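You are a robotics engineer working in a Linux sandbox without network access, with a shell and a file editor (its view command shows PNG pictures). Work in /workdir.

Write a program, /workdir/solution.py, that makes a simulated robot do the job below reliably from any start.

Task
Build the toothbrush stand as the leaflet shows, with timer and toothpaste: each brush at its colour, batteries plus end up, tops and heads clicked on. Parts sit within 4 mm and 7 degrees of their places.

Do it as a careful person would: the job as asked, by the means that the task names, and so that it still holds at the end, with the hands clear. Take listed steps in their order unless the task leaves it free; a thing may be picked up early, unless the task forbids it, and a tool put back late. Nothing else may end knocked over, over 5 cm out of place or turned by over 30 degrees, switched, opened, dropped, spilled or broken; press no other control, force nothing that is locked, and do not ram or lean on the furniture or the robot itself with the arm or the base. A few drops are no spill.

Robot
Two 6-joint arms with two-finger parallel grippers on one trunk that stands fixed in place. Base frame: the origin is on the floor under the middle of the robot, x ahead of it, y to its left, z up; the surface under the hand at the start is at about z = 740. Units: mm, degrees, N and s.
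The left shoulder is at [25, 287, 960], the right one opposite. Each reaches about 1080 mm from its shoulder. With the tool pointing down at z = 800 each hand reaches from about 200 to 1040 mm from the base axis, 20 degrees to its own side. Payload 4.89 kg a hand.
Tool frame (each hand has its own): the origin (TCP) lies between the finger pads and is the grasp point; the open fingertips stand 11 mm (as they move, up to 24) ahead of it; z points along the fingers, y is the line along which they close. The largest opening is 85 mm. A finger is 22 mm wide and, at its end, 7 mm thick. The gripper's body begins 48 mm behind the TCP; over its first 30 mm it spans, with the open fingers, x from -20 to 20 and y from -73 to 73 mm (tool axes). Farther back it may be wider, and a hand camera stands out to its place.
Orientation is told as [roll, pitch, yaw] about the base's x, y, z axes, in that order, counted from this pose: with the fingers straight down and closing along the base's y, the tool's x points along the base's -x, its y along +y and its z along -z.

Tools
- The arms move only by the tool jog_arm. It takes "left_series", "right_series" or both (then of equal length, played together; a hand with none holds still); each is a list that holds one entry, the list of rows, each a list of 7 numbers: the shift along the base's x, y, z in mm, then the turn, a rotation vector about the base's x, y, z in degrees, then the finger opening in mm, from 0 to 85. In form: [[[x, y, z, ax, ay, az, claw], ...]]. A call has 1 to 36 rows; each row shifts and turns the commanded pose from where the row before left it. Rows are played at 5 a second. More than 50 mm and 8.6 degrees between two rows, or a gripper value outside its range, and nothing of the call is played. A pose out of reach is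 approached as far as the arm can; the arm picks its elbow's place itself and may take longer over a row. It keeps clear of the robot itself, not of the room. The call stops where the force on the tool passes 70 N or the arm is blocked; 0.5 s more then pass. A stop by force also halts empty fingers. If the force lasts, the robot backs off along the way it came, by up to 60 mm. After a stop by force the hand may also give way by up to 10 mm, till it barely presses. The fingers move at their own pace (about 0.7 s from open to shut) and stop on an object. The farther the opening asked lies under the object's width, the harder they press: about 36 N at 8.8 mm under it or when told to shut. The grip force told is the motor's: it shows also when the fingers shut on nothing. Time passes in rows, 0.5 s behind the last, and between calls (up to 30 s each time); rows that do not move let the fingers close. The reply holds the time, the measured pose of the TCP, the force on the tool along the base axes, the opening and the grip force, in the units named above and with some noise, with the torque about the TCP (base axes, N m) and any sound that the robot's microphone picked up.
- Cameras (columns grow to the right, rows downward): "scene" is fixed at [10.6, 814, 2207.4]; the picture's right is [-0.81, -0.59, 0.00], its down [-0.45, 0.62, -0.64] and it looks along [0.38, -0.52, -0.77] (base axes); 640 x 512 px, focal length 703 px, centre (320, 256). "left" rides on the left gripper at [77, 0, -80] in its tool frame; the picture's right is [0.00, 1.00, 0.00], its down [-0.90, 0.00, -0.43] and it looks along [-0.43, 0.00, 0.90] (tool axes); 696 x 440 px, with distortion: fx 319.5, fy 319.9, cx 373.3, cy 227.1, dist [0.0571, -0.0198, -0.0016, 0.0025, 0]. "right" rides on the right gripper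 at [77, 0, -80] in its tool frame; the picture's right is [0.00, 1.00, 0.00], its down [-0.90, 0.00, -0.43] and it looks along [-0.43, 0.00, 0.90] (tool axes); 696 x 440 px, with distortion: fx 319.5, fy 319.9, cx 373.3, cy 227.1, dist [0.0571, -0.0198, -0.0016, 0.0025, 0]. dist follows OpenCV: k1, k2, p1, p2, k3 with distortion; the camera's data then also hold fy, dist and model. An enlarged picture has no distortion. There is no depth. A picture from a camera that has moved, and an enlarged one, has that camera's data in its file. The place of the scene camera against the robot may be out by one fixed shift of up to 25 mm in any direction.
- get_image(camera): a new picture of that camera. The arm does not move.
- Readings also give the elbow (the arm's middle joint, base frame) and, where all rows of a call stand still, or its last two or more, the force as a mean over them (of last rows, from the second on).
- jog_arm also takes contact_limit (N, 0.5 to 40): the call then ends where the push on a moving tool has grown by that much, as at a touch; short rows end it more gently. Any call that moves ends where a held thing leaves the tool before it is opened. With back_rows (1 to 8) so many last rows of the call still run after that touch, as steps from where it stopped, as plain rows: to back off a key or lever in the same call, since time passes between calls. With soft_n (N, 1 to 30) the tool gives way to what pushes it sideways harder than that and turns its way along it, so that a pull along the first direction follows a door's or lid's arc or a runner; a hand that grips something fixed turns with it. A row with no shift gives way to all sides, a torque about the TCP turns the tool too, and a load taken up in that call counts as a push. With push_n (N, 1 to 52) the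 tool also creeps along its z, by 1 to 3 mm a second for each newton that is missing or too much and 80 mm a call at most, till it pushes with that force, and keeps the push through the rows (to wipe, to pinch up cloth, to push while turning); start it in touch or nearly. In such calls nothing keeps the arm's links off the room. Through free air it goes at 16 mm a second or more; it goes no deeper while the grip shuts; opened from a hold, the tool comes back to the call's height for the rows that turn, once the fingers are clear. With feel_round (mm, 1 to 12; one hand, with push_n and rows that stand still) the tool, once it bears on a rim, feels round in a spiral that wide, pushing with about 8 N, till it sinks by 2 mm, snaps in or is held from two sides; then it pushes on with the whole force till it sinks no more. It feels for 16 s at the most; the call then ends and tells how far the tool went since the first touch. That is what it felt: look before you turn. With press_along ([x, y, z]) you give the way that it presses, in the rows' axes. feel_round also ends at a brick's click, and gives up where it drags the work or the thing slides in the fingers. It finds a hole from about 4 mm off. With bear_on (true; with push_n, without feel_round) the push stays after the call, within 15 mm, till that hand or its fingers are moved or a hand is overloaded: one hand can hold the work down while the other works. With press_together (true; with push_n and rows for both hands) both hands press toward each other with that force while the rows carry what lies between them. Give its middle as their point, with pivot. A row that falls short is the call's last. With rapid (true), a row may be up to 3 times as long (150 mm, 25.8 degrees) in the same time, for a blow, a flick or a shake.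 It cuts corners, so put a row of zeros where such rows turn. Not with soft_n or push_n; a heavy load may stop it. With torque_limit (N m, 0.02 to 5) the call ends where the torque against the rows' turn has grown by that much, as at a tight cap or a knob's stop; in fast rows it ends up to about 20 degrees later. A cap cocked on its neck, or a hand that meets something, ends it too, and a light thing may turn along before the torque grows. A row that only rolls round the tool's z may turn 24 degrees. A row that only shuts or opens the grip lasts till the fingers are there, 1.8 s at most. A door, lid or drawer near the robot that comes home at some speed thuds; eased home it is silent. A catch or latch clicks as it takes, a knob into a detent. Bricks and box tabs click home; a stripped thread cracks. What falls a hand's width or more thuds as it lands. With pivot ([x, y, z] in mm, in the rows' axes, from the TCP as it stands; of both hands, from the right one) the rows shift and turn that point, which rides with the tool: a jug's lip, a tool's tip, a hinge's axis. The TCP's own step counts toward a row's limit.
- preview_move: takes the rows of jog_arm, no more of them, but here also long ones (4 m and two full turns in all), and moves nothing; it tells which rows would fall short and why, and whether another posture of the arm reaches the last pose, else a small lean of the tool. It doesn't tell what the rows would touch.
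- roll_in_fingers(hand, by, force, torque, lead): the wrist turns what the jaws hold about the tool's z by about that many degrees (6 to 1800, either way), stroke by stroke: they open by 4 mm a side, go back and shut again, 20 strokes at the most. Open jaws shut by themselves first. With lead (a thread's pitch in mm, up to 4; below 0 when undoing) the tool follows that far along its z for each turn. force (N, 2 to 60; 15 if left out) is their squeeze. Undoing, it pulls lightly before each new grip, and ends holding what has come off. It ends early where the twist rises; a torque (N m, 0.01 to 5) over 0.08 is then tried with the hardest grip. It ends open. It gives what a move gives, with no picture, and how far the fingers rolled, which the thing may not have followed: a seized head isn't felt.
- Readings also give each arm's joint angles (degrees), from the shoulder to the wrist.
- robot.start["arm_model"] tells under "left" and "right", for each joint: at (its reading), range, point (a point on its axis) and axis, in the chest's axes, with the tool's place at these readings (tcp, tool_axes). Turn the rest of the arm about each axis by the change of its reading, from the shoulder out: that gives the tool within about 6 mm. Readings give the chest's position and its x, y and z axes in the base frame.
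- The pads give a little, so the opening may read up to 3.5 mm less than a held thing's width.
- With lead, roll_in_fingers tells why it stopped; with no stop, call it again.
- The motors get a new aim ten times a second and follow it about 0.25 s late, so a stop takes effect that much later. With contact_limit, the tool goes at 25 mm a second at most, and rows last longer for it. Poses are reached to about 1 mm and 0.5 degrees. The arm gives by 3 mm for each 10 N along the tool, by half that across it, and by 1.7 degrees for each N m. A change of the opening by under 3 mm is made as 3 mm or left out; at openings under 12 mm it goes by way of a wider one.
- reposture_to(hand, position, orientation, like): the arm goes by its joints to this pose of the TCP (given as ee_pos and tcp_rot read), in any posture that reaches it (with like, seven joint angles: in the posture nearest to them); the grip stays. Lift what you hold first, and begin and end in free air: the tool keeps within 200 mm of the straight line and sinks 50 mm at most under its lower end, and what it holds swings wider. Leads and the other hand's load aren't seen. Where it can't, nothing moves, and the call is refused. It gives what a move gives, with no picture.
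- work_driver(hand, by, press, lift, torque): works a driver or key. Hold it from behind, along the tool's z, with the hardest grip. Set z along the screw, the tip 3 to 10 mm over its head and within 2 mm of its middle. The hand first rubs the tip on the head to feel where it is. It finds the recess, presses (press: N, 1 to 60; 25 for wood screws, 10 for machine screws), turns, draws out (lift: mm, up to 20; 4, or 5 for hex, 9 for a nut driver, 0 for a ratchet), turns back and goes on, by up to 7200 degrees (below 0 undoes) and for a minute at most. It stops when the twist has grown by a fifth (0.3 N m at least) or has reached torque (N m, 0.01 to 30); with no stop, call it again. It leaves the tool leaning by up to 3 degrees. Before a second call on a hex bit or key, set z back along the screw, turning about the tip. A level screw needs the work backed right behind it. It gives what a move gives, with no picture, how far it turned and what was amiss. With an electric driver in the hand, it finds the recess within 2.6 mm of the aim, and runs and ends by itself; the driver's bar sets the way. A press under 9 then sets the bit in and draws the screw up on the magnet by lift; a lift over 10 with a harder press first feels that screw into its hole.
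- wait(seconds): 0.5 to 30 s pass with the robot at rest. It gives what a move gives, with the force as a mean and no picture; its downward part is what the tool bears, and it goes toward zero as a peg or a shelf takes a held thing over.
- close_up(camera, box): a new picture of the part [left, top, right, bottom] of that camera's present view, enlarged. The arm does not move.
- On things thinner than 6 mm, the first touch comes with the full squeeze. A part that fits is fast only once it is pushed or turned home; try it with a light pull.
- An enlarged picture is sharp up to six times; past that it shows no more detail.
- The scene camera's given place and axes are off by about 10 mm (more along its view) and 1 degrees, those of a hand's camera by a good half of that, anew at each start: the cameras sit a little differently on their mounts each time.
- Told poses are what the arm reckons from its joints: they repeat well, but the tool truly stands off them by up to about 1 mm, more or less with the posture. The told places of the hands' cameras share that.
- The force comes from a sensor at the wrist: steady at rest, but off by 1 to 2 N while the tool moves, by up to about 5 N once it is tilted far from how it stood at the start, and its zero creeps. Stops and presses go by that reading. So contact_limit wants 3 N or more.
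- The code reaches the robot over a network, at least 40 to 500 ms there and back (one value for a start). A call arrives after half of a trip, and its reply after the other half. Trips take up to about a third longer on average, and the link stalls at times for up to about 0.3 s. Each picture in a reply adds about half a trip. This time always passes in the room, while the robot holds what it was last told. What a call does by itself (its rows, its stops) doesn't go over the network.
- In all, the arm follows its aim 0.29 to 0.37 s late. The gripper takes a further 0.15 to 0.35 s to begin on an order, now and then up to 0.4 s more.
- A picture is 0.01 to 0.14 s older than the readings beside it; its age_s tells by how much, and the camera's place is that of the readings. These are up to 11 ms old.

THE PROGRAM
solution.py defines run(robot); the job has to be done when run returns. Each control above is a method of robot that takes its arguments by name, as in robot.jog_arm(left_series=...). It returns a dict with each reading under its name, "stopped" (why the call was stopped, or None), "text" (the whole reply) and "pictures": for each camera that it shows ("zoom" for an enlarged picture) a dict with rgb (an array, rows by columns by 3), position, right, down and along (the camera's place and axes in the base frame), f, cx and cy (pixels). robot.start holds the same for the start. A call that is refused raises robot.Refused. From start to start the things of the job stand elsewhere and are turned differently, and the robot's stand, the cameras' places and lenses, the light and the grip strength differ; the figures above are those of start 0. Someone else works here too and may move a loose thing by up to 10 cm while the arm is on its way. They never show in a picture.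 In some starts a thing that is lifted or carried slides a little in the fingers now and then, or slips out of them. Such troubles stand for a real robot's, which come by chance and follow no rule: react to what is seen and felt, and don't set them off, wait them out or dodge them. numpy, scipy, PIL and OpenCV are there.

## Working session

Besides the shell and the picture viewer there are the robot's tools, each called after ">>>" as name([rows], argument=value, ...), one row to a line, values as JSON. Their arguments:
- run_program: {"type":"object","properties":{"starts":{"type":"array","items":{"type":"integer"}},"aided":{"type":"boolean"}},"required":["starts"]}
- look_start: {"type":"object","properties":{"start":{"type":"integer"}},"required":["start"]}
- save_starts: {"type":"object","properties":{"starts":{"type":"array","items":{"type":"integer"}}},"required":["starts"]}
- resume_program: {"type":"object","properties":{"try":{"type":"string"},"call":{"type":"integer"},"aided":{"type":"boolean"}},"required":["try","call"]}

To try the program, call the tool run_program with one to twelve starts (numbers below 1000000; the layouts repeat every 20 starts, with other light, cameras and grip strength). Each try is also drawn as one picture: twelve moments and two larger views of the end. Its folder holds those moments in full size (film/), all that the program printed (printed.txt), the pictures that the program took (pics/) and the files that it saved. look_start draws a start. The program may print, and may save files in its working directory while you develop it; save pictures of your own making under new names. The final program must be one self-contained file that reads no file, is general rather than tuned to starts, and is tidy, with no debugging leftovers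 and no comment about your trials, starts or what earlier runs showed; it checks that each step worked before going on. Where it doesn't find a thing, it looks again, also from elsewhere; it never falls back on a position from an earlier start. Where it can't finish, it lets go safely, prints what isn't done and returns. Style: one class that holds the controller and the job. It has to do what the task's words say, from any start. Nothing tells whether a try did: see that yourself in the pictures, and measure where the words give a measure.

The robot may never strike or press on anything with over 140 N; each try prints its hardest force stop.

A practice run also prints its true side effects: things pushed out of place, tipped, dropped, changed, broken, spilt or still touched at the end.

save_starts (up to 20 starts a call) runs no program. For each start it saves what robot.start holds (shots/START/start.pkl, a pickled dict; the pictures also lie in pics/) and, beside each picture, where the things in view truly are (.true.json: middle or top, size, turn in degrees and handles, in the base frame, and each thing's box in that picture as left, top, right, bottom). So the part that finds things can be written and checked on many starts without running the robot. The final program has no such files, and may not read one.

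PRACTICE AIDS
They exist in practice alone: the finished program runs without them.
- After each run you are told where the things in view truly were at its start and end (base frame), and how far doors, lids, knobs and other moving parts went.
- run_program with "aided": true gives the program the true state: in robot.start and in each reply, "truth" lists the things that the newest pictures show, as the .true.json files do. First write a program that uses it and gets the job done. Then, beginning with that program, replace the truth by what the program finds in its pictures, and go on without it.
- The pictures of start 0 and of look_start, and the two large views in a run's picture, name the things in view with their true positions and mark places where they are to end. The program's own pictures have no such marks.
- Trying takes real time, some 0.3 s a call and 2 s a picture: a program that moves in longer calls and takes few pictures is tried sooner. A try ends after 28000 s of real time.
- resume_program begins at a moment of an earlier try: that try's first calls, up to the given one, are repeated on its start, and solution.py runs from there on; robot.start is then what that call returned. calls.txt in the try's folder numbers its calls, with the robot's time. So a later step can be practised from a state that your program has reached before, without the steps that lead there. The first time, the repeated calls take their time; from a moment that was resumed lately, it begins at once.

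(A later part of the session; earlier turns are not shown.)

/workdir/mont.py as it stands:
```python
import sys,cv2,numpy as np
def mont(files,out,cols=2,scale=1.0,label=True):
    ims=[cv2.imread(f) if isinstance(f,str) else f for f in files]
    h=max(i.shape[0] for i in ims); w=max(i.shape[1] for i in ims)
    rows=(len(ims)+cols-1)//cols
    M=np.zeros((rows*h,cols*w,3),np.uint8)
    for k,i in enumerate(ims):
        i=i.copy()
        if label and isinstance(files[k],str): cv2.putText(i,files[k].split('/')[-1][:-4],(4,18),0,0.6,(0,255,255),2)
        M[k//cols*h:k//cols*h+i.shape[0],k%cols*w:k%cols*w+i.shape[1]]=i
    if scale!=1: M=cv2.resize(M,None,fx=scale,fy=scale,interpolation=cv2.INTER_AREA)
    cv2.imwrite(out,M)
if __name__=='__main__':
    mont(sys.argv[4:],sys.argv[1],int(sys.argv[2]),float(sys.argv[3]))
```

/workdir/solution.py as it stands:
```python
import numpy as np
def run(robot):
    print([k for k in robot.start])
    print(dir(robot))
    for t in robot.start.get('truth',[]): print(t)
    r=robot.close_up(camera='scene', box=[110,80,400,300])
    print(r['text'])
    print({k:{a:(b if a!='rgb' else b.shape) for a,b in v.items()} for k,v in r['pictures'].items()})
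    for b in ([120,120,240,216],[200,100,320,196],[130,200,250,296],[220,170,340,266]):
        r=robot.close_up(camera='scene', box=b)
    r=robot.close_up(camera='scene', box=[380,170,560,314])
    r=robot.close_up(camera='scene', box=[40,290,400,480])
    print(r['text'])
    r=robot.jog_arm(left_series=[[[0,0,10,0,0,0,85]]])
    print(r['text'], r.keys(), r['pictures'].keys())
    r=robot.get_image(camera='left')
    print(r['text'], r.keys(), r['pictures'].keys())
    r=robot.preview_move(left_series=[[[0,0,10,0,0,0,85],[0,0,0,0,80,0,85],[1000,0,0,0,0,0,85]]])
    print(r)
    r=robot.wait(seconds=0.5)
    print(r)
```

View /workdir/pics/a.png

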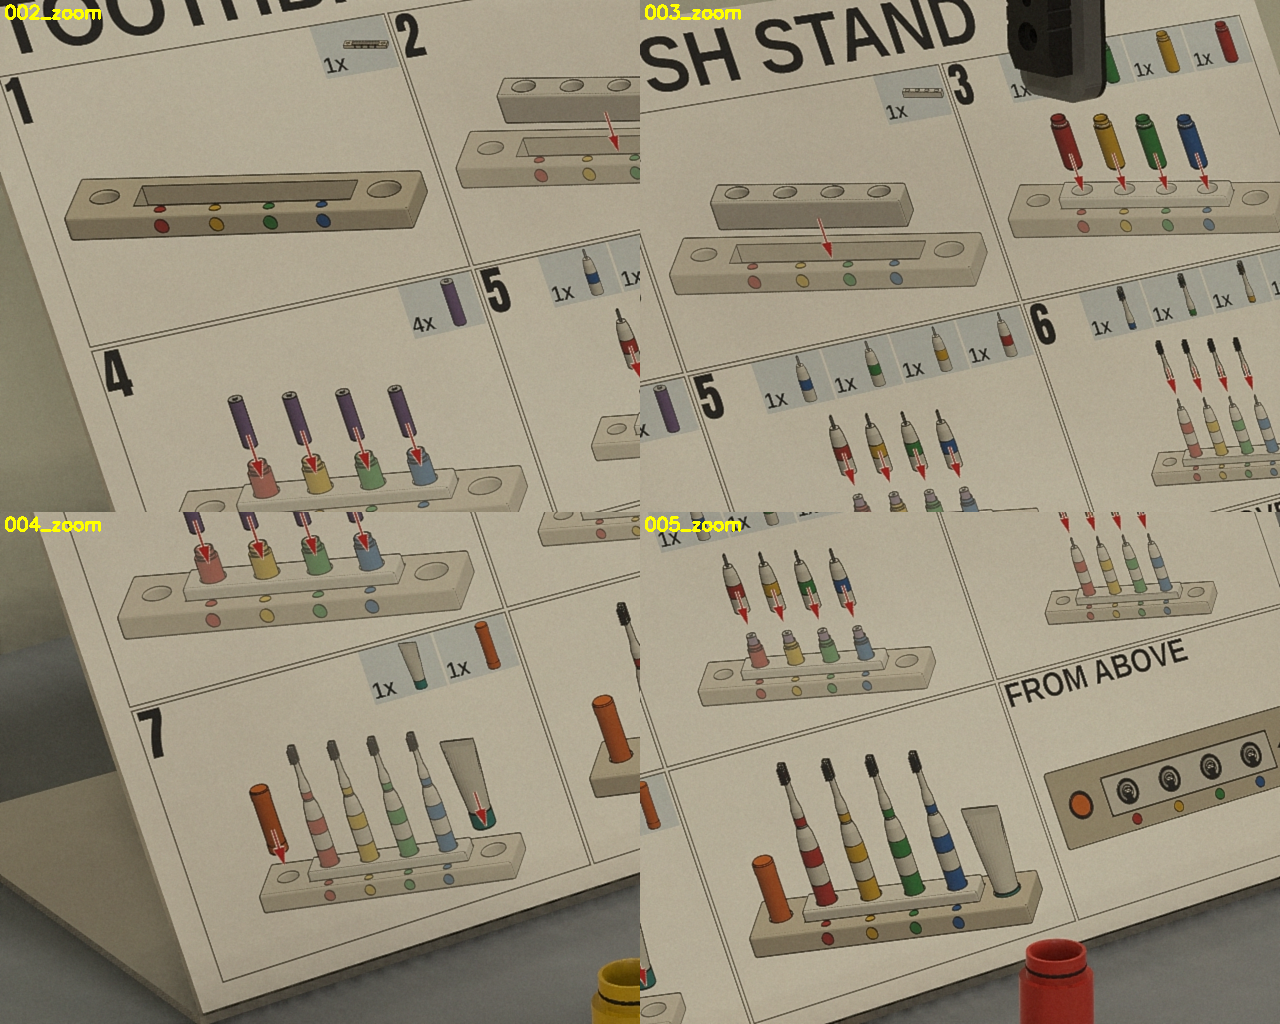

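View /workdir/pics/b.png

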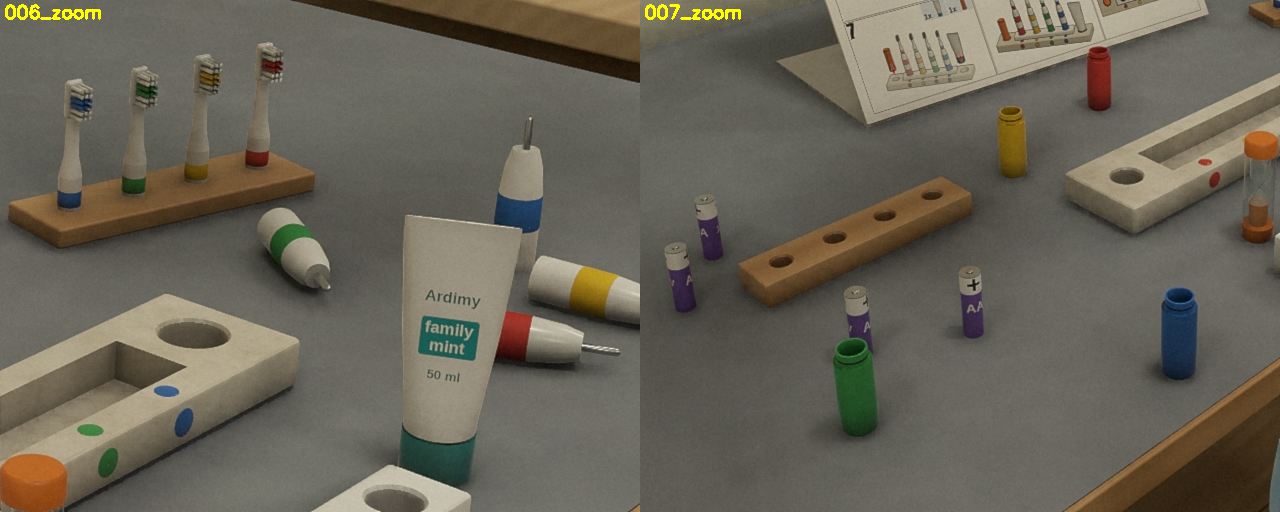

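```bash
mkdir -p /workdir/dev; cd /workdir; cat > dev/base.py <<'E'
import time, pickle
import numpy as np, cv2
from scipy.spatial.transform import Rotation as Rot
R0=np.diag([-1.,1.,-1.])
def rpy(r,p,y): return Rot.from_euler('xyz',[r,p,y],degrees=True).as_matrix()@R0
def down(yaw,tilt=0): # tilt>0: tool z leans toward the look direction (away from camera side)
    return Rot.from_euler('z',yaw,degrees=True).as_matrix()@Rot.from_euler('y',-tilt,degrees=True).as_matrix()@R0
class X:
    def __init__(s,robot):
        s.r=robot; s.st=dict(robot.start); s.claw={h:s.st[h+'_opening'] if s.st[h+'_opening']<84 else 85 for h in('left','right')}; s.n=0; s.log=[]
    def pose(s,h): return np.array(s.st[h+'_ee_pos']),rpy(*s.st[h+'_tcp_rot'])
    def upd(s,r,tag=''):
        s.st.update({k:v for k,v in r.items() if k!='pictures'})
        if r.get('stopped'): print('STOPPED',tag,r['stopped'])
        return r
    def jog(s,h,rows,**kw):
        rows=[[float(v) for v in x] for x in rows]
        for i in range(0,len(rows),36):
            r=s.upd(s.r.jog_arm(**{h+'_series':[rows[i:i+36]]},**kw))
        s.claw[h]=rows[-1][6]
        return r
    def go(s,h,p=None,R=None,claw=None,step=45,**kw):
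        p0,Ra=s.pose(h)
        p=p0 if p is None else np.array(p,float); R=Ra if R is None else R
        claw=s.claw[h] if claw is None else claw
        rv=Rot.from_matrix(R@Ra.T).as_rotvec(degrees=True)
        n=max(1,int(np.ceil(max(np.linalg.norm(p-p0)/step,np.linalg.norm(rv)/8))))
        return s.jog(h,[[*((p-p0)/n),*(rv/n),claw]]*n,**kw)
    def say(s,h,tag=''):
        print(tag,'t',s.st['clock'],h,s.st[h+'_ee_pos'],s.st[h+'_tcp_rot'],'F',s.st[h+'_force'],'T',s.st[h+'_ft_torque'],'open',s.st[h+'_opening'],s.st[h+'_gripper_force'],'J',s.st[h+'_joint angles'])
    def extra(s,r):
        known=('left_','right_','chest','clock','left joints','right joints')
        print('   >>',' | '.join(l for l in r['text'].split('\n') if not l.startswith(known)))
    def pic(s,h,tag,box=None):
        r=s.r.get_image(camera=h) if box is None else s.r.close_up(camera=h,box=[float(b) for b in box])
        p=list(r['pictures'].values())[0]
        hh=h if h!='scene' else 'left'
        d=dict(p); d['tcp'],d['R']=s.pose(hh); d['tag']=tag; d['hand']=h; d['opening']=s.st[hh+'_opening']; d['truth']=r.get('truth')
        pickle.dump(d,open(f'p{s.n:03d}_{tag}.pkl','wb')); cv2.imwrite(f'p{s.n:03d}_{tag}.png',p['rgb'][...,::-1]); s.n+=1
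        return d
    def px(s,h,P):
        p,R=s.pose(h); c=p+R@[77,0,-80]; d=np.array(P)-c
        al=R@[-.43,0,.903]; dn=R@[-.903,0,-.43]; rt=R[:,1]
        k=s.r.start['pictures'].get(h,dict(cx=373,cy=227,f=320))
        return k['cx']+k['f']*(d@rt)/(d@al),k['cy']+k['f']*(d@dn)/(d@al),k['f']/(d@al)
    def zoom(s,h,tag,P,mm):
        u,v,sc=s.px(h,P); w=max(mm*sc/2,36); 
        b=[u-w*696/440,v-w,u+w*696/440,v+w]
        b=[max(0,b[0]),max(0,b[1]),min(696,b[2]),min(440,b[3])]
        return s.pic(h,tag,b)
E
cat > dev/e1.py <<'E'
def run(robot):
    x=X(robot); L,R='left','right'
    t0=time.time()
    x.go(R,[500,-500,1100],down(0))
    x.go(L,[560,-55,1000],down(0)); x.say(L); x.pic(L,'stand'); x.zoom(L,'standz',[543,-55,766],200)
    x.go(L,[620,-55,900],down(0,-25)); x.say(L); x.pic(L,'stand2'); 
    x.go(L,[450,-28,930],down(0,-25)); x.say(L); x.pic(L,'liner');  x.zoom(L,'linerz',[379,-28,772],130)
    x.go(L,[450,200,950],down(0));
    x.go(L,[400,212,860],down(0)); x.say(L); x.pic(L,'barrel');  x.zoom(L,'barrelz',[370,212,775],70)
    x.go(L,[447,212,860],down(0)); x.say(L); x.zoom(L,'barreltop',[370,212,798],40)
    x.go(L,[496,281,860],down(0)); x.say(L); x.pic(L,'batt'); x.zoom(L,'battz',[496,281,770],60)
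    x.go(L,[438,51,900],down(0)); x.say(L); x.pic(L,'timer'); x.zoom(L,'timerz',[438,51,790],80)
    x.go(L,[600,0,1000],down(0,35)); x.say(L); x.pic(L,'leaflet')
    x.go(L,[500,400,1100],down(0))
    x.go(R,[450,-350,950],down(0)); x.pic(R,'tops'); x.zoom(R,'topz',[441,-335,751],90)
    x.go(R,[620,-400,900],down(0)); x.pic(R,'heads'); x.zoom(R,'headz',[678,-420,790],80)
    x.go(R,[410,-198,930],down(0)); x.pic(R,'paste'); x.zoom(R,'pastez',[410,-198,810],100)
    x.go(R,claw=23); x.jog(R,[[0,0,0,0,0,0,23]]); x.say(R); x.pic(R,'claw23')
    x.jog(R,[[0,0,0,0,0,0,0]]); x.say(R); x.pic(R,'claw0')
    print(time.time()-t0)
E
cat dev/base.py dev/e1.py > solution.py
```

```text
(no output)
```

>>> run_program(starts=[7], aided=true)

```text
start 7: the program ran to its end; ended at 34 s after 38 calls; force stops 0; side effects: none; picture: runs/003_start7/film.png
truly, at the start (base frame, mm): stone stand middle [543.0, -55.0, 753.0], turned -90.0 degrees; white liner middle [379.0, -28.0, 756.0], turned -90.0 degrees; red brush barrel middle [688.0, -19.0, 769.0], turned 149.0 degrees; brush battery middle [530.0, 347.0, 765.0], turned 41.0 degrees; yellow brush barrel middle [648.0, 119.0, 769.0], turned -72.0 degrees; brush battery middle [496.0, 281.0, 765.0], turned -15.0 degrees; green brush barrel middle [471.0, 387.0, 769.0], turned -7.0 degrees; brush battery middle [709.0, 359.0, 765.0], turned -92.0 degrees; blue brush barrel middle [370.0, 212.0, 769.0], turned -3.0 degrees; brush battery middle [662.0, 404.0, 765.0], turned 52.0 degrees; sand timer middle [438.0, 51.0, 782.0], turned 34.0 degrees; mint toothpaste middle [410.0, -198.0, 800.0], turned 25.0 degrees; red motor top middle [441.0, -335.0, 751.0], turned -156.0 degrees; red brush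 head middle [672.0, -440.0, 789.0], turned -106.0 degrees; yellow motor top middle [435.0, -410.0, 751.0], turned -174.0 degrees; yellow brush head middle [684.0, -397.0, 789.0], turned -106.0 degrees
truly, at the end (base frame, mm): stone stand middle [543.0, -55.0, 753.0], turned -90.0 degrees; white liner middle [379.0, -28.0, 756.0], turned -90.0 degrees; red brush barrel middle [688.0, -19.0, 769.0], turned 149.0 degrees; brush battery middle [530.0, 347.0, 765.0], turned 41.0 degrees; yellow brush barrel middle [648.0, 119.0, 769.0], turned -72.0 degrees; brush battery middle [496.0, 281.0, 765.0], turned -15.0 degrees; green brush barrel middle [471.0, 387.0, 769.0], turned -7.0 degrees; brush battery middle [709.0, 359.0, 765.0], turned -92.0 degrees; blue brush barrel middle [370.0, 212.0, 769.0], turned -3.0 degrees; brush battery middle [662.0, 404.0, 765.0], turned 52.0 degrees; sand timer middle [438.0, 51.0, 782.0], turned 34.0 degrees; mint toothpaste middle [410.0, -198.0, 800.0], turned 25.0 degrees; red motor top middle [441.0, -335.0, 751.0], turned -156.0 degrees; red brush head middle [672.0, -440.0, 789.0], turned -106.0 degrees; yellow motor top middle [435.0, -410.0, 751.0], turned -174.0 degrees; yellow brush head middle [684.0, -397.0, 789.0], turned -106.0 degrees
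 t 3.3 left [559.6, -55.3, 1000.1] [0.1, 0.0, 0.0] F [0.0, -0.3, -0.1] T [0.04, 0.01, -0.01] open 85.1 0.0 J [32.4, 27.5, 0.0, 76.4, 103.9, 90.1, 32.4]
 t 5.4 left [620.3, -54.7, 899.8] [0.1, 24.9, -0.2] F [-1.3, -1.9, 1.2] T [0.24, -0.26, -0.13] open 85.1 0.0 J [26.2, 50.3, 0.0, 50.6, 78.2, 79.4, 23.9]
 t 7.3 left [449.6, -27.2, 930.5] [0.0, 24.9, 0.4] F [-1.4, -1.2, 1.1] T [0.16, -0.27, -0.08] open 85.1 0.1 J [30.6, 27.4, 0.0, 85.1, 90.9, 77.5, 28.6]
 t 11.2 left [400.2, 211.3, 860.3] [0.0, 0.1, -0.2] F [0.5, 0.0, 0.4] T [0.01, 0.07, 0.01] open 85.1 0.0 J [11.9, 0.6, 0.0, 135.4, 135.9, 90.0, 11.8]
 t 12.8 left [446.6, 212.1, 859.9] [0.1, -0.1, 0.3] F [0.2, -0.4, 0.2] T [0.03, 0.04, 0.01] open 85.1 0.0 J [10.6, 6.0, 0.0, 129.8, 135.9, 90.1, 10.8]
 t 14.2 left [496.0, 281.7, 860.4] [-0.1, -0.2, -0.2] F [0.3, 0.2, 0.4] T [-0.03, 0.04, 0.0] open 85.1 0.1 J [0.5, 8.2, 0.0, 127.1, 135.5, 89.9, 0.3]
 t 16.9 left [437.5, 50.1, 900.1] [0.2, 0.2, -0.2] F [0.3, 0.2, 0.4] T [-0.05, 0.04, 0.01] open 85.1 0.0 J [29.7, 13.0, 0.0, 113.2, 126.0, 90.0, 29.6]
 t 19.1 left [600.7, 0.6, 1000.5] [-0.1, -34.8, 0.2] F [1.9, 2.0, -0.9] T [-0.24, 0.17, -0.12] open 85.1 0.1 J [32.8, 20.4, 0.0, 101.9, 152.6, 108.0, 28.1]
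 t 32.0 right [409.3, -197.8, 930.0] [0.2, 0.1, 0.0] F [0.1, -0.1, -0.6] T [0.01, -0.01, -0.01] open 23.3 0.1 J [13.5, -5.2, 0.0, 127.8, 122.6, 89.8, 13.5]
 t 33.6 right [409.3, -197.8, 930.0] [0.2, 0.1, 0.0] F [0.2, -0.2, -0.3] T [0.03, 0.01, -0.01] open 0.0 34.5 J [13.5, -5.2, 0.0, 127.8, 122.6, 89.8, 13.5]
24.581648111343384
```

```bash
cd /workdir; d=$(ls -d runs/* | tail -1); ls $d; cat $d/printed.txt
```

```text
calls.txt
film
film.png
p000_stand.pkl
p000_stand.png
p001_standz.pkl
p001_standz.png
p002_stand2.pkl
p002_stand2.png
p003_liner.pkl
p003_liner.png
p004_linerz.pkl
p004_linerz.png
p005_barrel.pkl
p005_barrel.png
p006_barrelz.pkl
p006_barrelz.png
p007_barreltop.pkl
p007_barreltop.png
p008_batt.pkl
p008_batt.png
p009_battz.pkl
p009_battz.png
p010_timer.pkl
p010_timer.png
p011_timerz.pkl
p011_timerz.png
p012_leaflet.pkl
p012_leaflet.png
p013_tops.pkl
p013_tops.png
p014_topz.pkl
p014_topz.png
p015_heads.pkl
p015_heads.png
p016_headz.pkl
p016_headz.png
p017_paste.pkl
p017_paste.png
p018_pastez.pkl
p018_pastez.png
p019_claw23.pkl
p019_claw23.png
p020_claw0.pkl
p020_claw0.png
pics
printed.txt
solution.py
 t 3.3 left [559.6, -55.3, 1000.1] [0.1, 0.0, 0.0] F [0.0, -0.3, -0.1] T [0.04, 0.01, -0.01] open 85.1 0.0 J [32.4, 27.5, 0.0, 76.4, 103.9, 90.1, 32.4]
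 t 5.4 left [620.3, -54.7, 899.8] [0.1, 24.9, -0.2] F [-1.3, -1.9, 1.2] T [0.24, -0.26, -0.13] open 85.1 0.0 J [26.2, 50.3, 0.0, 50.6, 78.2, 79.4, 23.9]
 t 7.3 left [449.6, -27.2, 930.5] [0.0, 24.9, 0.4] F [-1.4, -1.2, 1.1] T [0.16, -0.27, -0.08] open 85.1 0.1 J [30.6, 27.4, 0.0, 85.1, 90.9, 77.5, 28.6]
 t 11.2 left [400.2, 211.3, 860.3] [0.0, 0.1, -0.2] F [0.5, 0.0, 0.4] T [0.01, 0.07, 0.01] open 85.1 0.0 J [11.9, 0.6, 0.0, 135.4, 135.9, 90.0, 11.8]
 t 12.8 left [446.6, 212.1, 859.9] [0.1, -0.1, 0.3] F [0.2, -0.4, 0.2] T [0.03, 0.04, 0.01] open 85.1 0.0 J [10.6, 6.0, 0.0, 129.8, 135.9, 90.1, 10.8]
 t 14.2 left [496.0, 281.7, 860.4] [-0.1, -0.2, -0.2] F [0.3, 0.2, 0.4] T [-0.03, 0.04, 0.0] open 85.1 0.1 J [0.5, 8.2, 0.0, 127.1, 135.5, 89.9, 0.3]
 t 16.9 left [437.5, 50.1, 900.1] [0.2, 0.2, -0.2] F [0.3, 0.2, 0.4] T [-0.05, 0.04, 0.01] open 85.1 0.0 J [29.7, 13.0, 0.0, 113.2, 126.0, 90.0, 29.6]
 t 19.1 left [600.7, 0.6, 1000.5] [-0.1, -34.8, 0.2] F [1.9, 2.0, -0.9] T [-0.24, 0.17, -0.12] open 85.1 0.1 J [32.8, 20.4, 0.0, 101.9, 152.6, 108.0, 28.1]
 t 32.0 right [409.3, -197.8, 930.0] [0.2, 0.1, 0.0] F [0.1, -0.1, -0.6] T [0.01, -0.01, -0.01] open 23.3 0.1 J [13.5, -5.2, 0.0, 127.8, 122.6, 89.8, 13.5]
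 t 33.6 right [409.3, -197.8, 930.0] [0.2, 0.1, 0.0] F [0.2, -0.2, -0.3] T [0.03, 0.01, -0.01] open 0.0 34.5 J [13.5, -5.2, 0.0, 127.8, 122.6, 89.8, 13.5]
24.581648111343384
```

```bash
cd /workdir; d=runs/003_start7; python3 mont.py pics/a.png 2 1 $d/p00[0-5]*.png; python3 mont.py pics/b.png 2 1 $d/p00[679]*.png $d/p011*.png $d/p012*.png $d/p014*.png;  python3 mont.py pics/c.png 2 1 $d/p01[5-9]*.png $d/p020*.png
```

```text
(no output)
```

View /workdir/pics/a.png

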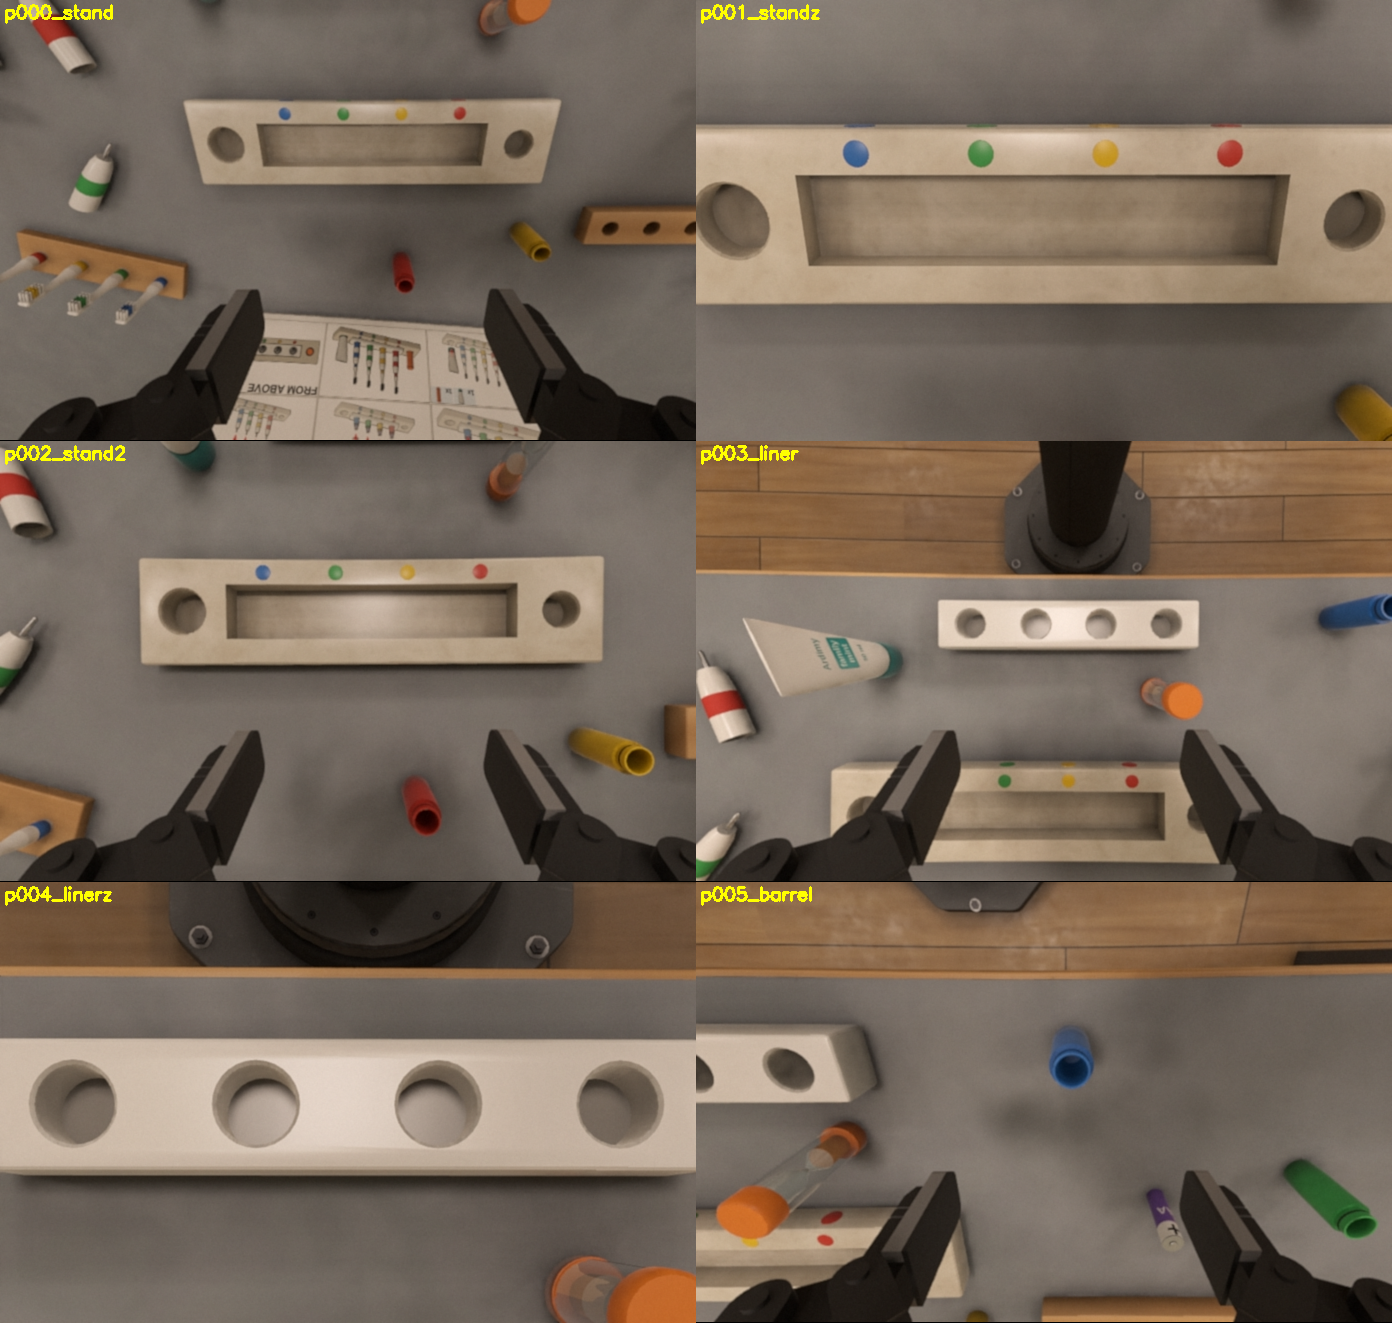

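View /workdir/pics/b.png

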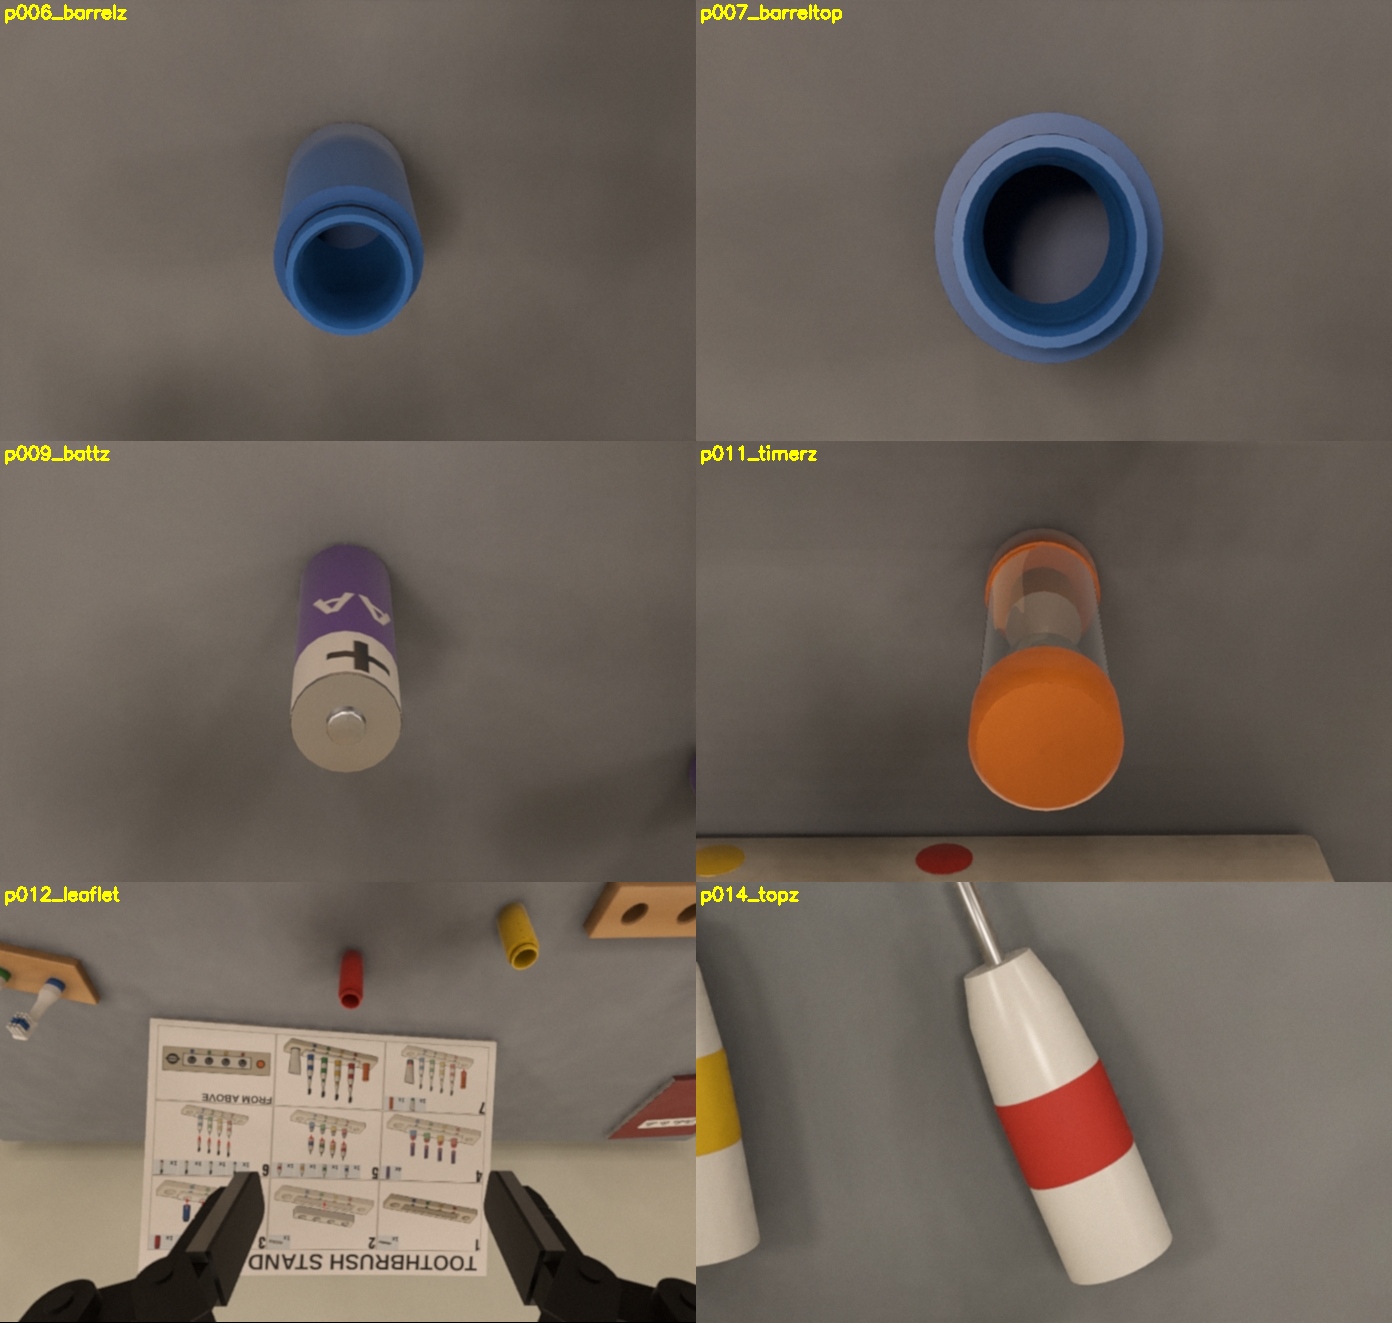

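View /workdir/pics/c.png

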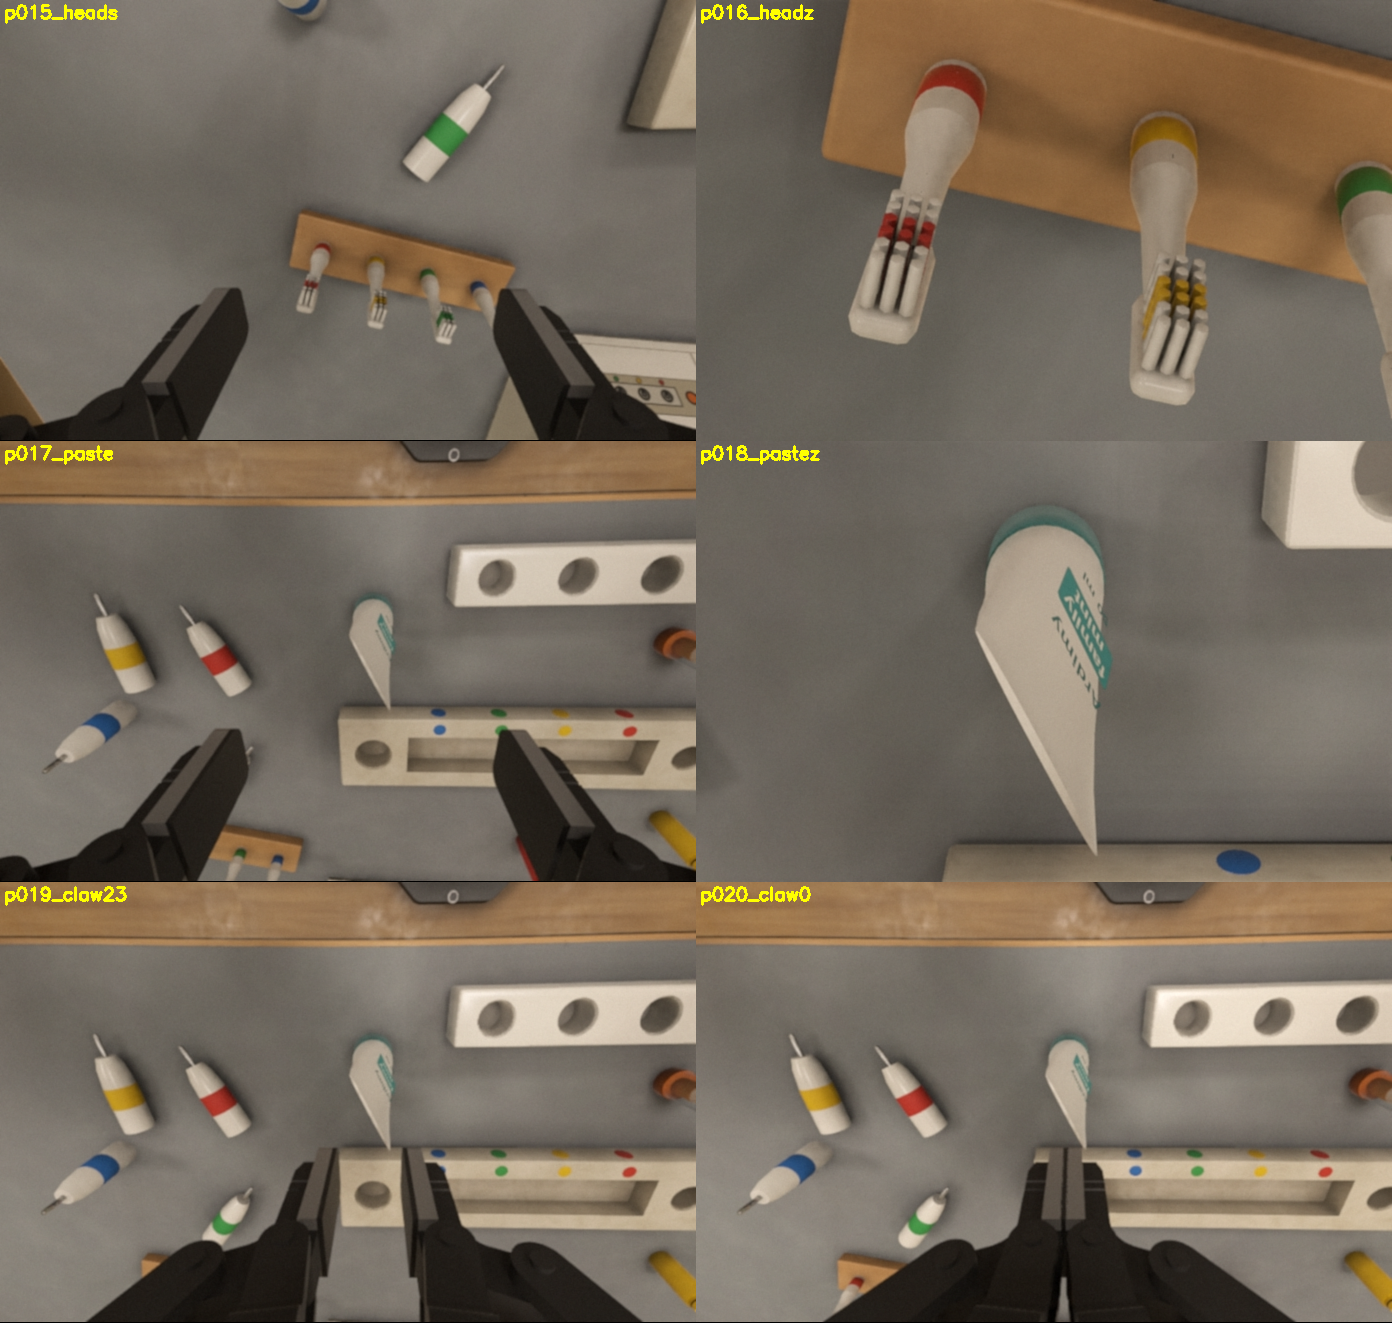

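```bash
cd /workdir; python3 - <<'E'
import pickle,glob,numpy as np
np.set_printoptions(precision=3,suppress=True,linewidth=200)
for f in sorted(glob.glob('runs/003_start7/p0*.pkl')):
    d=pickle.load(open(f,'rb'))
    R=d['R']; print(f[-18:],d['hand'],R.T@(d['position']-d['tcp']),R.T@d['along'],R.T@d['right'],d['f'],d.get('fy'),d['cx'],d['cy'],d.get('dist'),d['rgb'].shape)
import sys; sys.path.insert(0,'dev')
from base import *
for s in range(0,20,2):
    st=pickle.load(open(f'shots/{s}/start.pkl','rb'))
    for h in('left','right'):
        d=st['pictures'][h]; R=rpy(*st[h+'_tcp_rot'])
        print(s,h,R.T@(d['position']-st[h+'_ee_pos']),R.T@d['along'],d['f'],d.get('fy'),d['cx'],d['cy'],d.get('dist'),d['rgb'].shape)
E
```

```text
rt7/p000_stand.pkl left [ 75.9    -0.362 -78.901] [-0.429 -0.002  0.903] [0.    1.    0.002] 319.5 319.9 373.3 227.1 [ 0.057 -0.02  -0.002  0.003  0.   ] (440, 696, 3)
t7/p001_standz.pkl left [ 76.     -0.462 -78.901] [-0.429 -0.002  0.903] [0.001 1.    0.003] 690.3 None 349.3 395.7 None (441, 696, 3)
t7/p002_stand2.pkl left [ 75.811  -0.485 -79.248] [-0.43  -0.001  0.903] [0.001 1.    0.002] 319.5 319.9 373.3 227.1 [ 0.057 -0.02  -0.002  0.003  0.   ] (440, 696, 3)
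rt7/p003_liner.pkl left [ 75.634  -1.255 -79.55 ] [-0.43  -0.001  0.903] [-0.     1.     0.001] 319.5 319.9 373.3 227.1 [ 0.057 -0.02  -0.002  0.003  0.   ] (440, 696, 3)
t7/p004_linerz.pkl left [ 75.544  -1.356 -79.592] [-0.429 -0.001  0.903] [-0.     1.     0.001] 898.1 None 349.9 344.9 None (441, 696, 3)
t7/p005_barrel.pkl left [ 76.636  -1.067 -79.666] [-0.429  0.     0.903] [0.001 1.    0.001] 319.5 319.9 373.3 227.1 [ 0.057 -0.02  -0.002  0.003  0.   ] (440, 696, 3)
7/p006_barrelz.pkl left [ 76.937  -0.568 -79.466] [-0.428  0.     0.904] [0.001 1.    0.001] 1072.0 None 344.9 399.6 None (441, 696, 3)
p007_barreltop.pkl left [ 76.369  -0.961 -79.035] [-0.432 -0.001  0.902] [0.001 1.    0.001] 1422.3 None 346.6 881.1 None (441, 696, 3)
art7/p008_batt.pkl left [ 76.324  -0.805 -78.566] [-0.43   0.001  0.903] [ 0.001  1.    -0.001] 319.5 319.9 373.3 227.1 [ 0.057 -0.02  -0.002  0.003  0.   ] (440, 696, 3)
rt7/p009_battz.pkl left [ 76.423  -1.105 -78.565] [-0.431  0.002  0.902] [ 0.001  1.    -0.002] 1375.6 None 352.6 249.5 None (441, 696, 3)
rt7/p010_timer.pkl left [ 76.476  -0.189 -79.335] [-0.43  -0.002  0.903] [0.001 1.    0.003] 319.5 319.9 373.3 227.1 [ 0.057 -0.02  -0.002  0.003  0.   ] (440, 696, 3)
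t7/p011_timerz.pkl left [ 76.377   0.011 -79.334] [-0.43  -0.003  0.903] [0.001 1.    0.004] 1134.4 None 345.8 282.7 None (441, 696, 3)
7/p012_leaflet.pkl left [ 77.289  -0.459 -78.56 ] [-0.432 -0.     0.902] [0.001 1.    0.001] 319.5 319.9 373.3 227.1 [ 0.057 -0.02  -0.002  0.003  0.   ] (440, 696, 3)
art7/p013_tops.pkl right [ 77.2     0.624 -79.203] [-0.431  0.001  0.903] [ 0.001  1.    -0.001] 319.5 319.9 373.3 227.1 [ 0.057 -0.02  -0.002  0.003  0.   ] (440, 696, 3)
art7/p014_topz.pkl right [ 77.1     0.324 -79.202] [-0.431  0.002  0.902] [ 0.001  1.    -0.002] 1379.2 None 270.5 504.6 None (441, 696, 3)
rt7/p015_heads.pkl right [ 77.237   0.6   -78.165] [-0.431 -0.001  0.902] [0.001 1.    0.001] 319.5 319.9 373.3 227.1 [ 0.057 -0.02  -0.002  0.003  0.   ] (440, 696, 3)
rt7/p016_headz.pkl right [ 77.637   0.7   -78.265] [-0.432 -0.001  0.902] [0.    1.    0.001] 1270.0 None 457.8 2.8 None (441, 696, 3)
rt7/p017_paste.pkl right [ 76.764   0.666 -78.834] [-0.428  0.001  0.904] [ 0.002  1.    -0.001] 319.5 319.9 373.3 227.1 [ 0.057 -0.02  -0.002  0.003  0.   ] (440, 696, 3)
t7/p018_pastez.pkl right [ 76.463   0.566 -78.934] [-0.428  0.002  0.904] [ 0.002  1.    -0.001] 949.3 None 350.6 288.7 None (441, 696, 3)
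t7/p019_claw23.pkl right [ 76.937   1.075 -78.663] [-0.431 -0.002  0.903] [0.    1.    0.002] 319.5 319.9 373.3 227.1 [ 0.057 -0.02  -0.002  0.003  0.   ] (440, 696, 3)
rt7/p020_claw0.pkl right [ 76.937   1.075 -78.663] [-0.43  -0.002  0.903] [0.    1.    0.002] 319.5 319.9 373.3 227.1 [ 0.057 -0.02  -0.002  0.003  0.   ] (440, 696, 3)
0 left [ 76.5  -1.  -79. ] [-0.431  0.     0.902] 319.5 319.9 373.3 227.1 [ 0.057 -0.02  -0.002  0.003  0.   ] (440, 696, 3)
0 right [ 76.6   0.8 -78.5] [-0.43   0.001  0.903] 319.5 319.9 373.3 227.1 [ 0.057 -0.02  -0.002  0.003  0.   ] (440, 696, 3)
2 left [ 77.8  -0.2 -79.3] [-0.432  0.     0.902] 319.5 319.9 373.3 227.1 [ 0.057 -0.02  -0.002  0.003  0.   ] (440, 696, 3)
2 right [ 76.    0.2 -78.9] [-0.431 -0.001  0.902] 319.5 319.9 373.3 227.1 [ 0.057 -0.02  -0.002  0.003  0.   ] (440, 696, 3)
4 left [ 75.899   0.532 -79.3  ] [-0.431 -0.002  0.902] 319.5 319.9 373.3 227.1 [ 0.057 -0.02  -0.002  0.003  0.   ] (440, 696, 3)
4 right [ 77.4   0.1 -78.9] [-0.43  -0.001  0.903] 319.5 319.9 373.3 227.1 [ 0.057 -0.02  -0.002  0.003  0.   ] (440, 696, 3)
6 left [ 78.5   0.1 -78.7] [-0.43  -0.002  0.903] 319.5 319.9 373.3 227.1 [ 0.057 -0.02  -0.002  0.003  0.   ] (440, 696, 3)
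6 right [ 76.   -0.3 -78.4] [-0.429 -0.002  0.903] 319.5 319.9 373.3 227.1 [ 0.057 -0.02  -0.002  0.003  0.   ] (440, 696, 3)
8 left [ 76.464   0.966 -78.934] [-0.431 -0.     0.902] 319.5 319.9 373.3 227.1 [ 0.057 -0.02  -0.002  0.003  0.   ] (440, 696, 3)
8 right [ 77.6  -0.9 -78.5] [-0.431 -0.     0.902] 319.5 319.9 373.3 227.1 [ 0.057 -0.02  -0.002  0.003  0.   ] (440, 696, 3)
10 left [ 78.3  -0.3 -79. ] [-0.43  -0.001  0.903] 319.5 319.9 373.3 227.1 [ 0.057 -0.02  -0.002  0.003  0.   ] (440, 696, 3)
10 right [ 75.8   0.1 -78.6] [-0.43  -0.     0.903] 319.5 319.9 373.3 227.1 [ 0.057 -0.02  -0.002  0.003  0.   ] (440, 696, 3)
12 left [ 76.3  -0.5 -79.1] [-0.431 -0.001  0.902] 319.5 319.9 373.3 227.1 [ 0.057 -0.02  -0.002  0.003  0.   ] (440, 696, 3)
12 right [ 77.6     0.838 -78.799] [-0.432 -0.001  0.902] 319.5 319.9 373.3 227.1 [ 0.057 -0.02  -0.002  0.003  0.   ] (440, 696, 3)
14 left [ 76.2  -1.  -78.9] [-0.43  -0.001  0.903] 319.5 319.9 373.3 227.1 [ 0.057 -0.02  -0.002  0.003  0.   ] (440, 696, 3)
14 right [ 77.1   0.8 -78.7] [-0.429  0.     0.903] 319.5 319.9 373.3 227.1 [ 0.057 -0.02  -0.002  0.003  0.   ] (440, 696, 3)
16 left [ 77.4   1.  -79.4] [-0.431  0.001  0.902] 319.5 319.9 373.3 227.1 [ 0.057 -0.02  -0.002  0.003  0.   ] (440, 696, 3)
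16 right [ 76.6  -1.  -78.7] [-0.43   0.002  0.902] 319.5 319.9 373.3 227.1 [ 0.057 -0.02  -0.002  0.003  0.   ] (440, 696, 3)
18 left [ 76.3  -0.1 -79.2] [-0.431 -0.002  0.902] 319.5 319.9 373.3 227.1 [ 0.057 -0.02  -0.002  0.003  0.   ] (440, 696, 3)
18 right [ 77.3   0.4 -78.9] [-0.431 -0.001  0.902] 319.5 319.9 373.3 227.1 [ 0.057 -0.02  -0.002  0.003  0.   ] (440, 696, 3)
```

```bash
cd /workdir; cat > dev/e2.py <<'E'
def run(robot):
    x=X(robot); L,R='left','right'
    S=np.array([543,-55,766.])
    def look(h,P,dist,yaw,tilt,tag,mm=None,off=(0,0)):
        Rm=down(yaw,tilt); al=Rm@np.array([-.43,0,.903]); dn=Rm@np.array([-.903,0,-.43])
        c=np.array(P)-dist*al+dn*off[1]+Rm[:,1]*off[0]
        x.go(h,c-Rm@np.array([77,0,-80.]),Rm); x.upd(robot.wait(seconds=0.7))
        if mm: x.zoom(h,tag,P,mm)
        else: x.pic(h,tag,[0,0,696,440])
    x.go(R,[500,-500,1100],down(0))
    x.go(L,[500,0,1050],down(0))
    for i in range(4):
        x.upd(robot.wait(seconds=0.5)); x.say(L,'settle')
    for d in (0.2,0.2,0.2,-0.2,-0.2,-0.2,-0.5,1,-1):
        x.jog(L,[[d,d,d,0,0,0,85]]+[[0,0,0,0,0,0,85]]*2); x.say(L,f'step {d}')
    for h in (L,R):
        x.go(h,[520,-55,1050],down(0))
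        for dist,yaw,tilt,off in [(300,0,0,(0,0)),(240,0,0,(0,0)),(240,0,0,(0,50)),(240,0,0,(50,50)),(240,0,0,(-50,50)),(240,45,0,(0,50)),(240,90,0,(0,50)),(240,135,0,(0,50)),(240,45,0,(0,0)),(240,-45,0,(0,50)),(240,-90,0,(0,50)),(240,-135,0,(0,50)),(240,-45,-15,(0,0)),(240,0,-25,(0,0)),(240,0,20,(0,0)),(400,0,0,(0,50))]:
            look(h,S,dist,yaw,tilt,'cal'+h[0],mm=240,off=off)
        x.pic(h,'full'+h[0],[0,0,696,440]); x.pic(h,'norm'+h[0])
        if h==L: 
            look(L,[543,85,766],170,0,0,'hole1',60,(0,30)); look(L,[543,-195,766],190,0,0,'hole2',60,(0,30)); look(L,[379,0,772],190,0,0,'lhole',70,(0,30))
            x.go(L,[450,300,1000],down(0))
            look(L,[370,212,769],190,-120,45,'barrelside',75)
            x.go(L,[450,300,1000],down(0))
            look(L,[662,404,765],190,0,45,'battside',65)
            x.go(L,[500,400,1100],down(0))
    look(R,[678,-420,789],220,-16,45,'headfront',100)
    x.go(R,[550,-400,1000],down(0))
    look(R,[672,-440,789],220,50,45,'headside',100)
    x.go(R,[550,-400,1000],down(0))
    look(R,[441,-335,751],170,30,-20,'toptop',110)
    x.go(R,[550,-300,1050],down(0))
    look(R,[435,-410,751],220,-150,40,'topbase',70)
    x.go(R,[550,-300,1050],down(0))
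    x.go(R,[500,-300,1050],down(100))
    look(R,[410,-198,800],260,115,40,'pasteface',140)
    x.go(R,[500,-300,1050],down(0))
    look(R,[950,0,860],330,0,30,'leaflet',170)
    x.pic(R,'leafletfull'); x.zoom(R,'leaflet2',[830,-150,780],90);  x.zoom(R,'leaflet2',[830,-40,780],90)
E
cat dev/base.py dev/e2.py > solution.py
```

```text
(no output)
```

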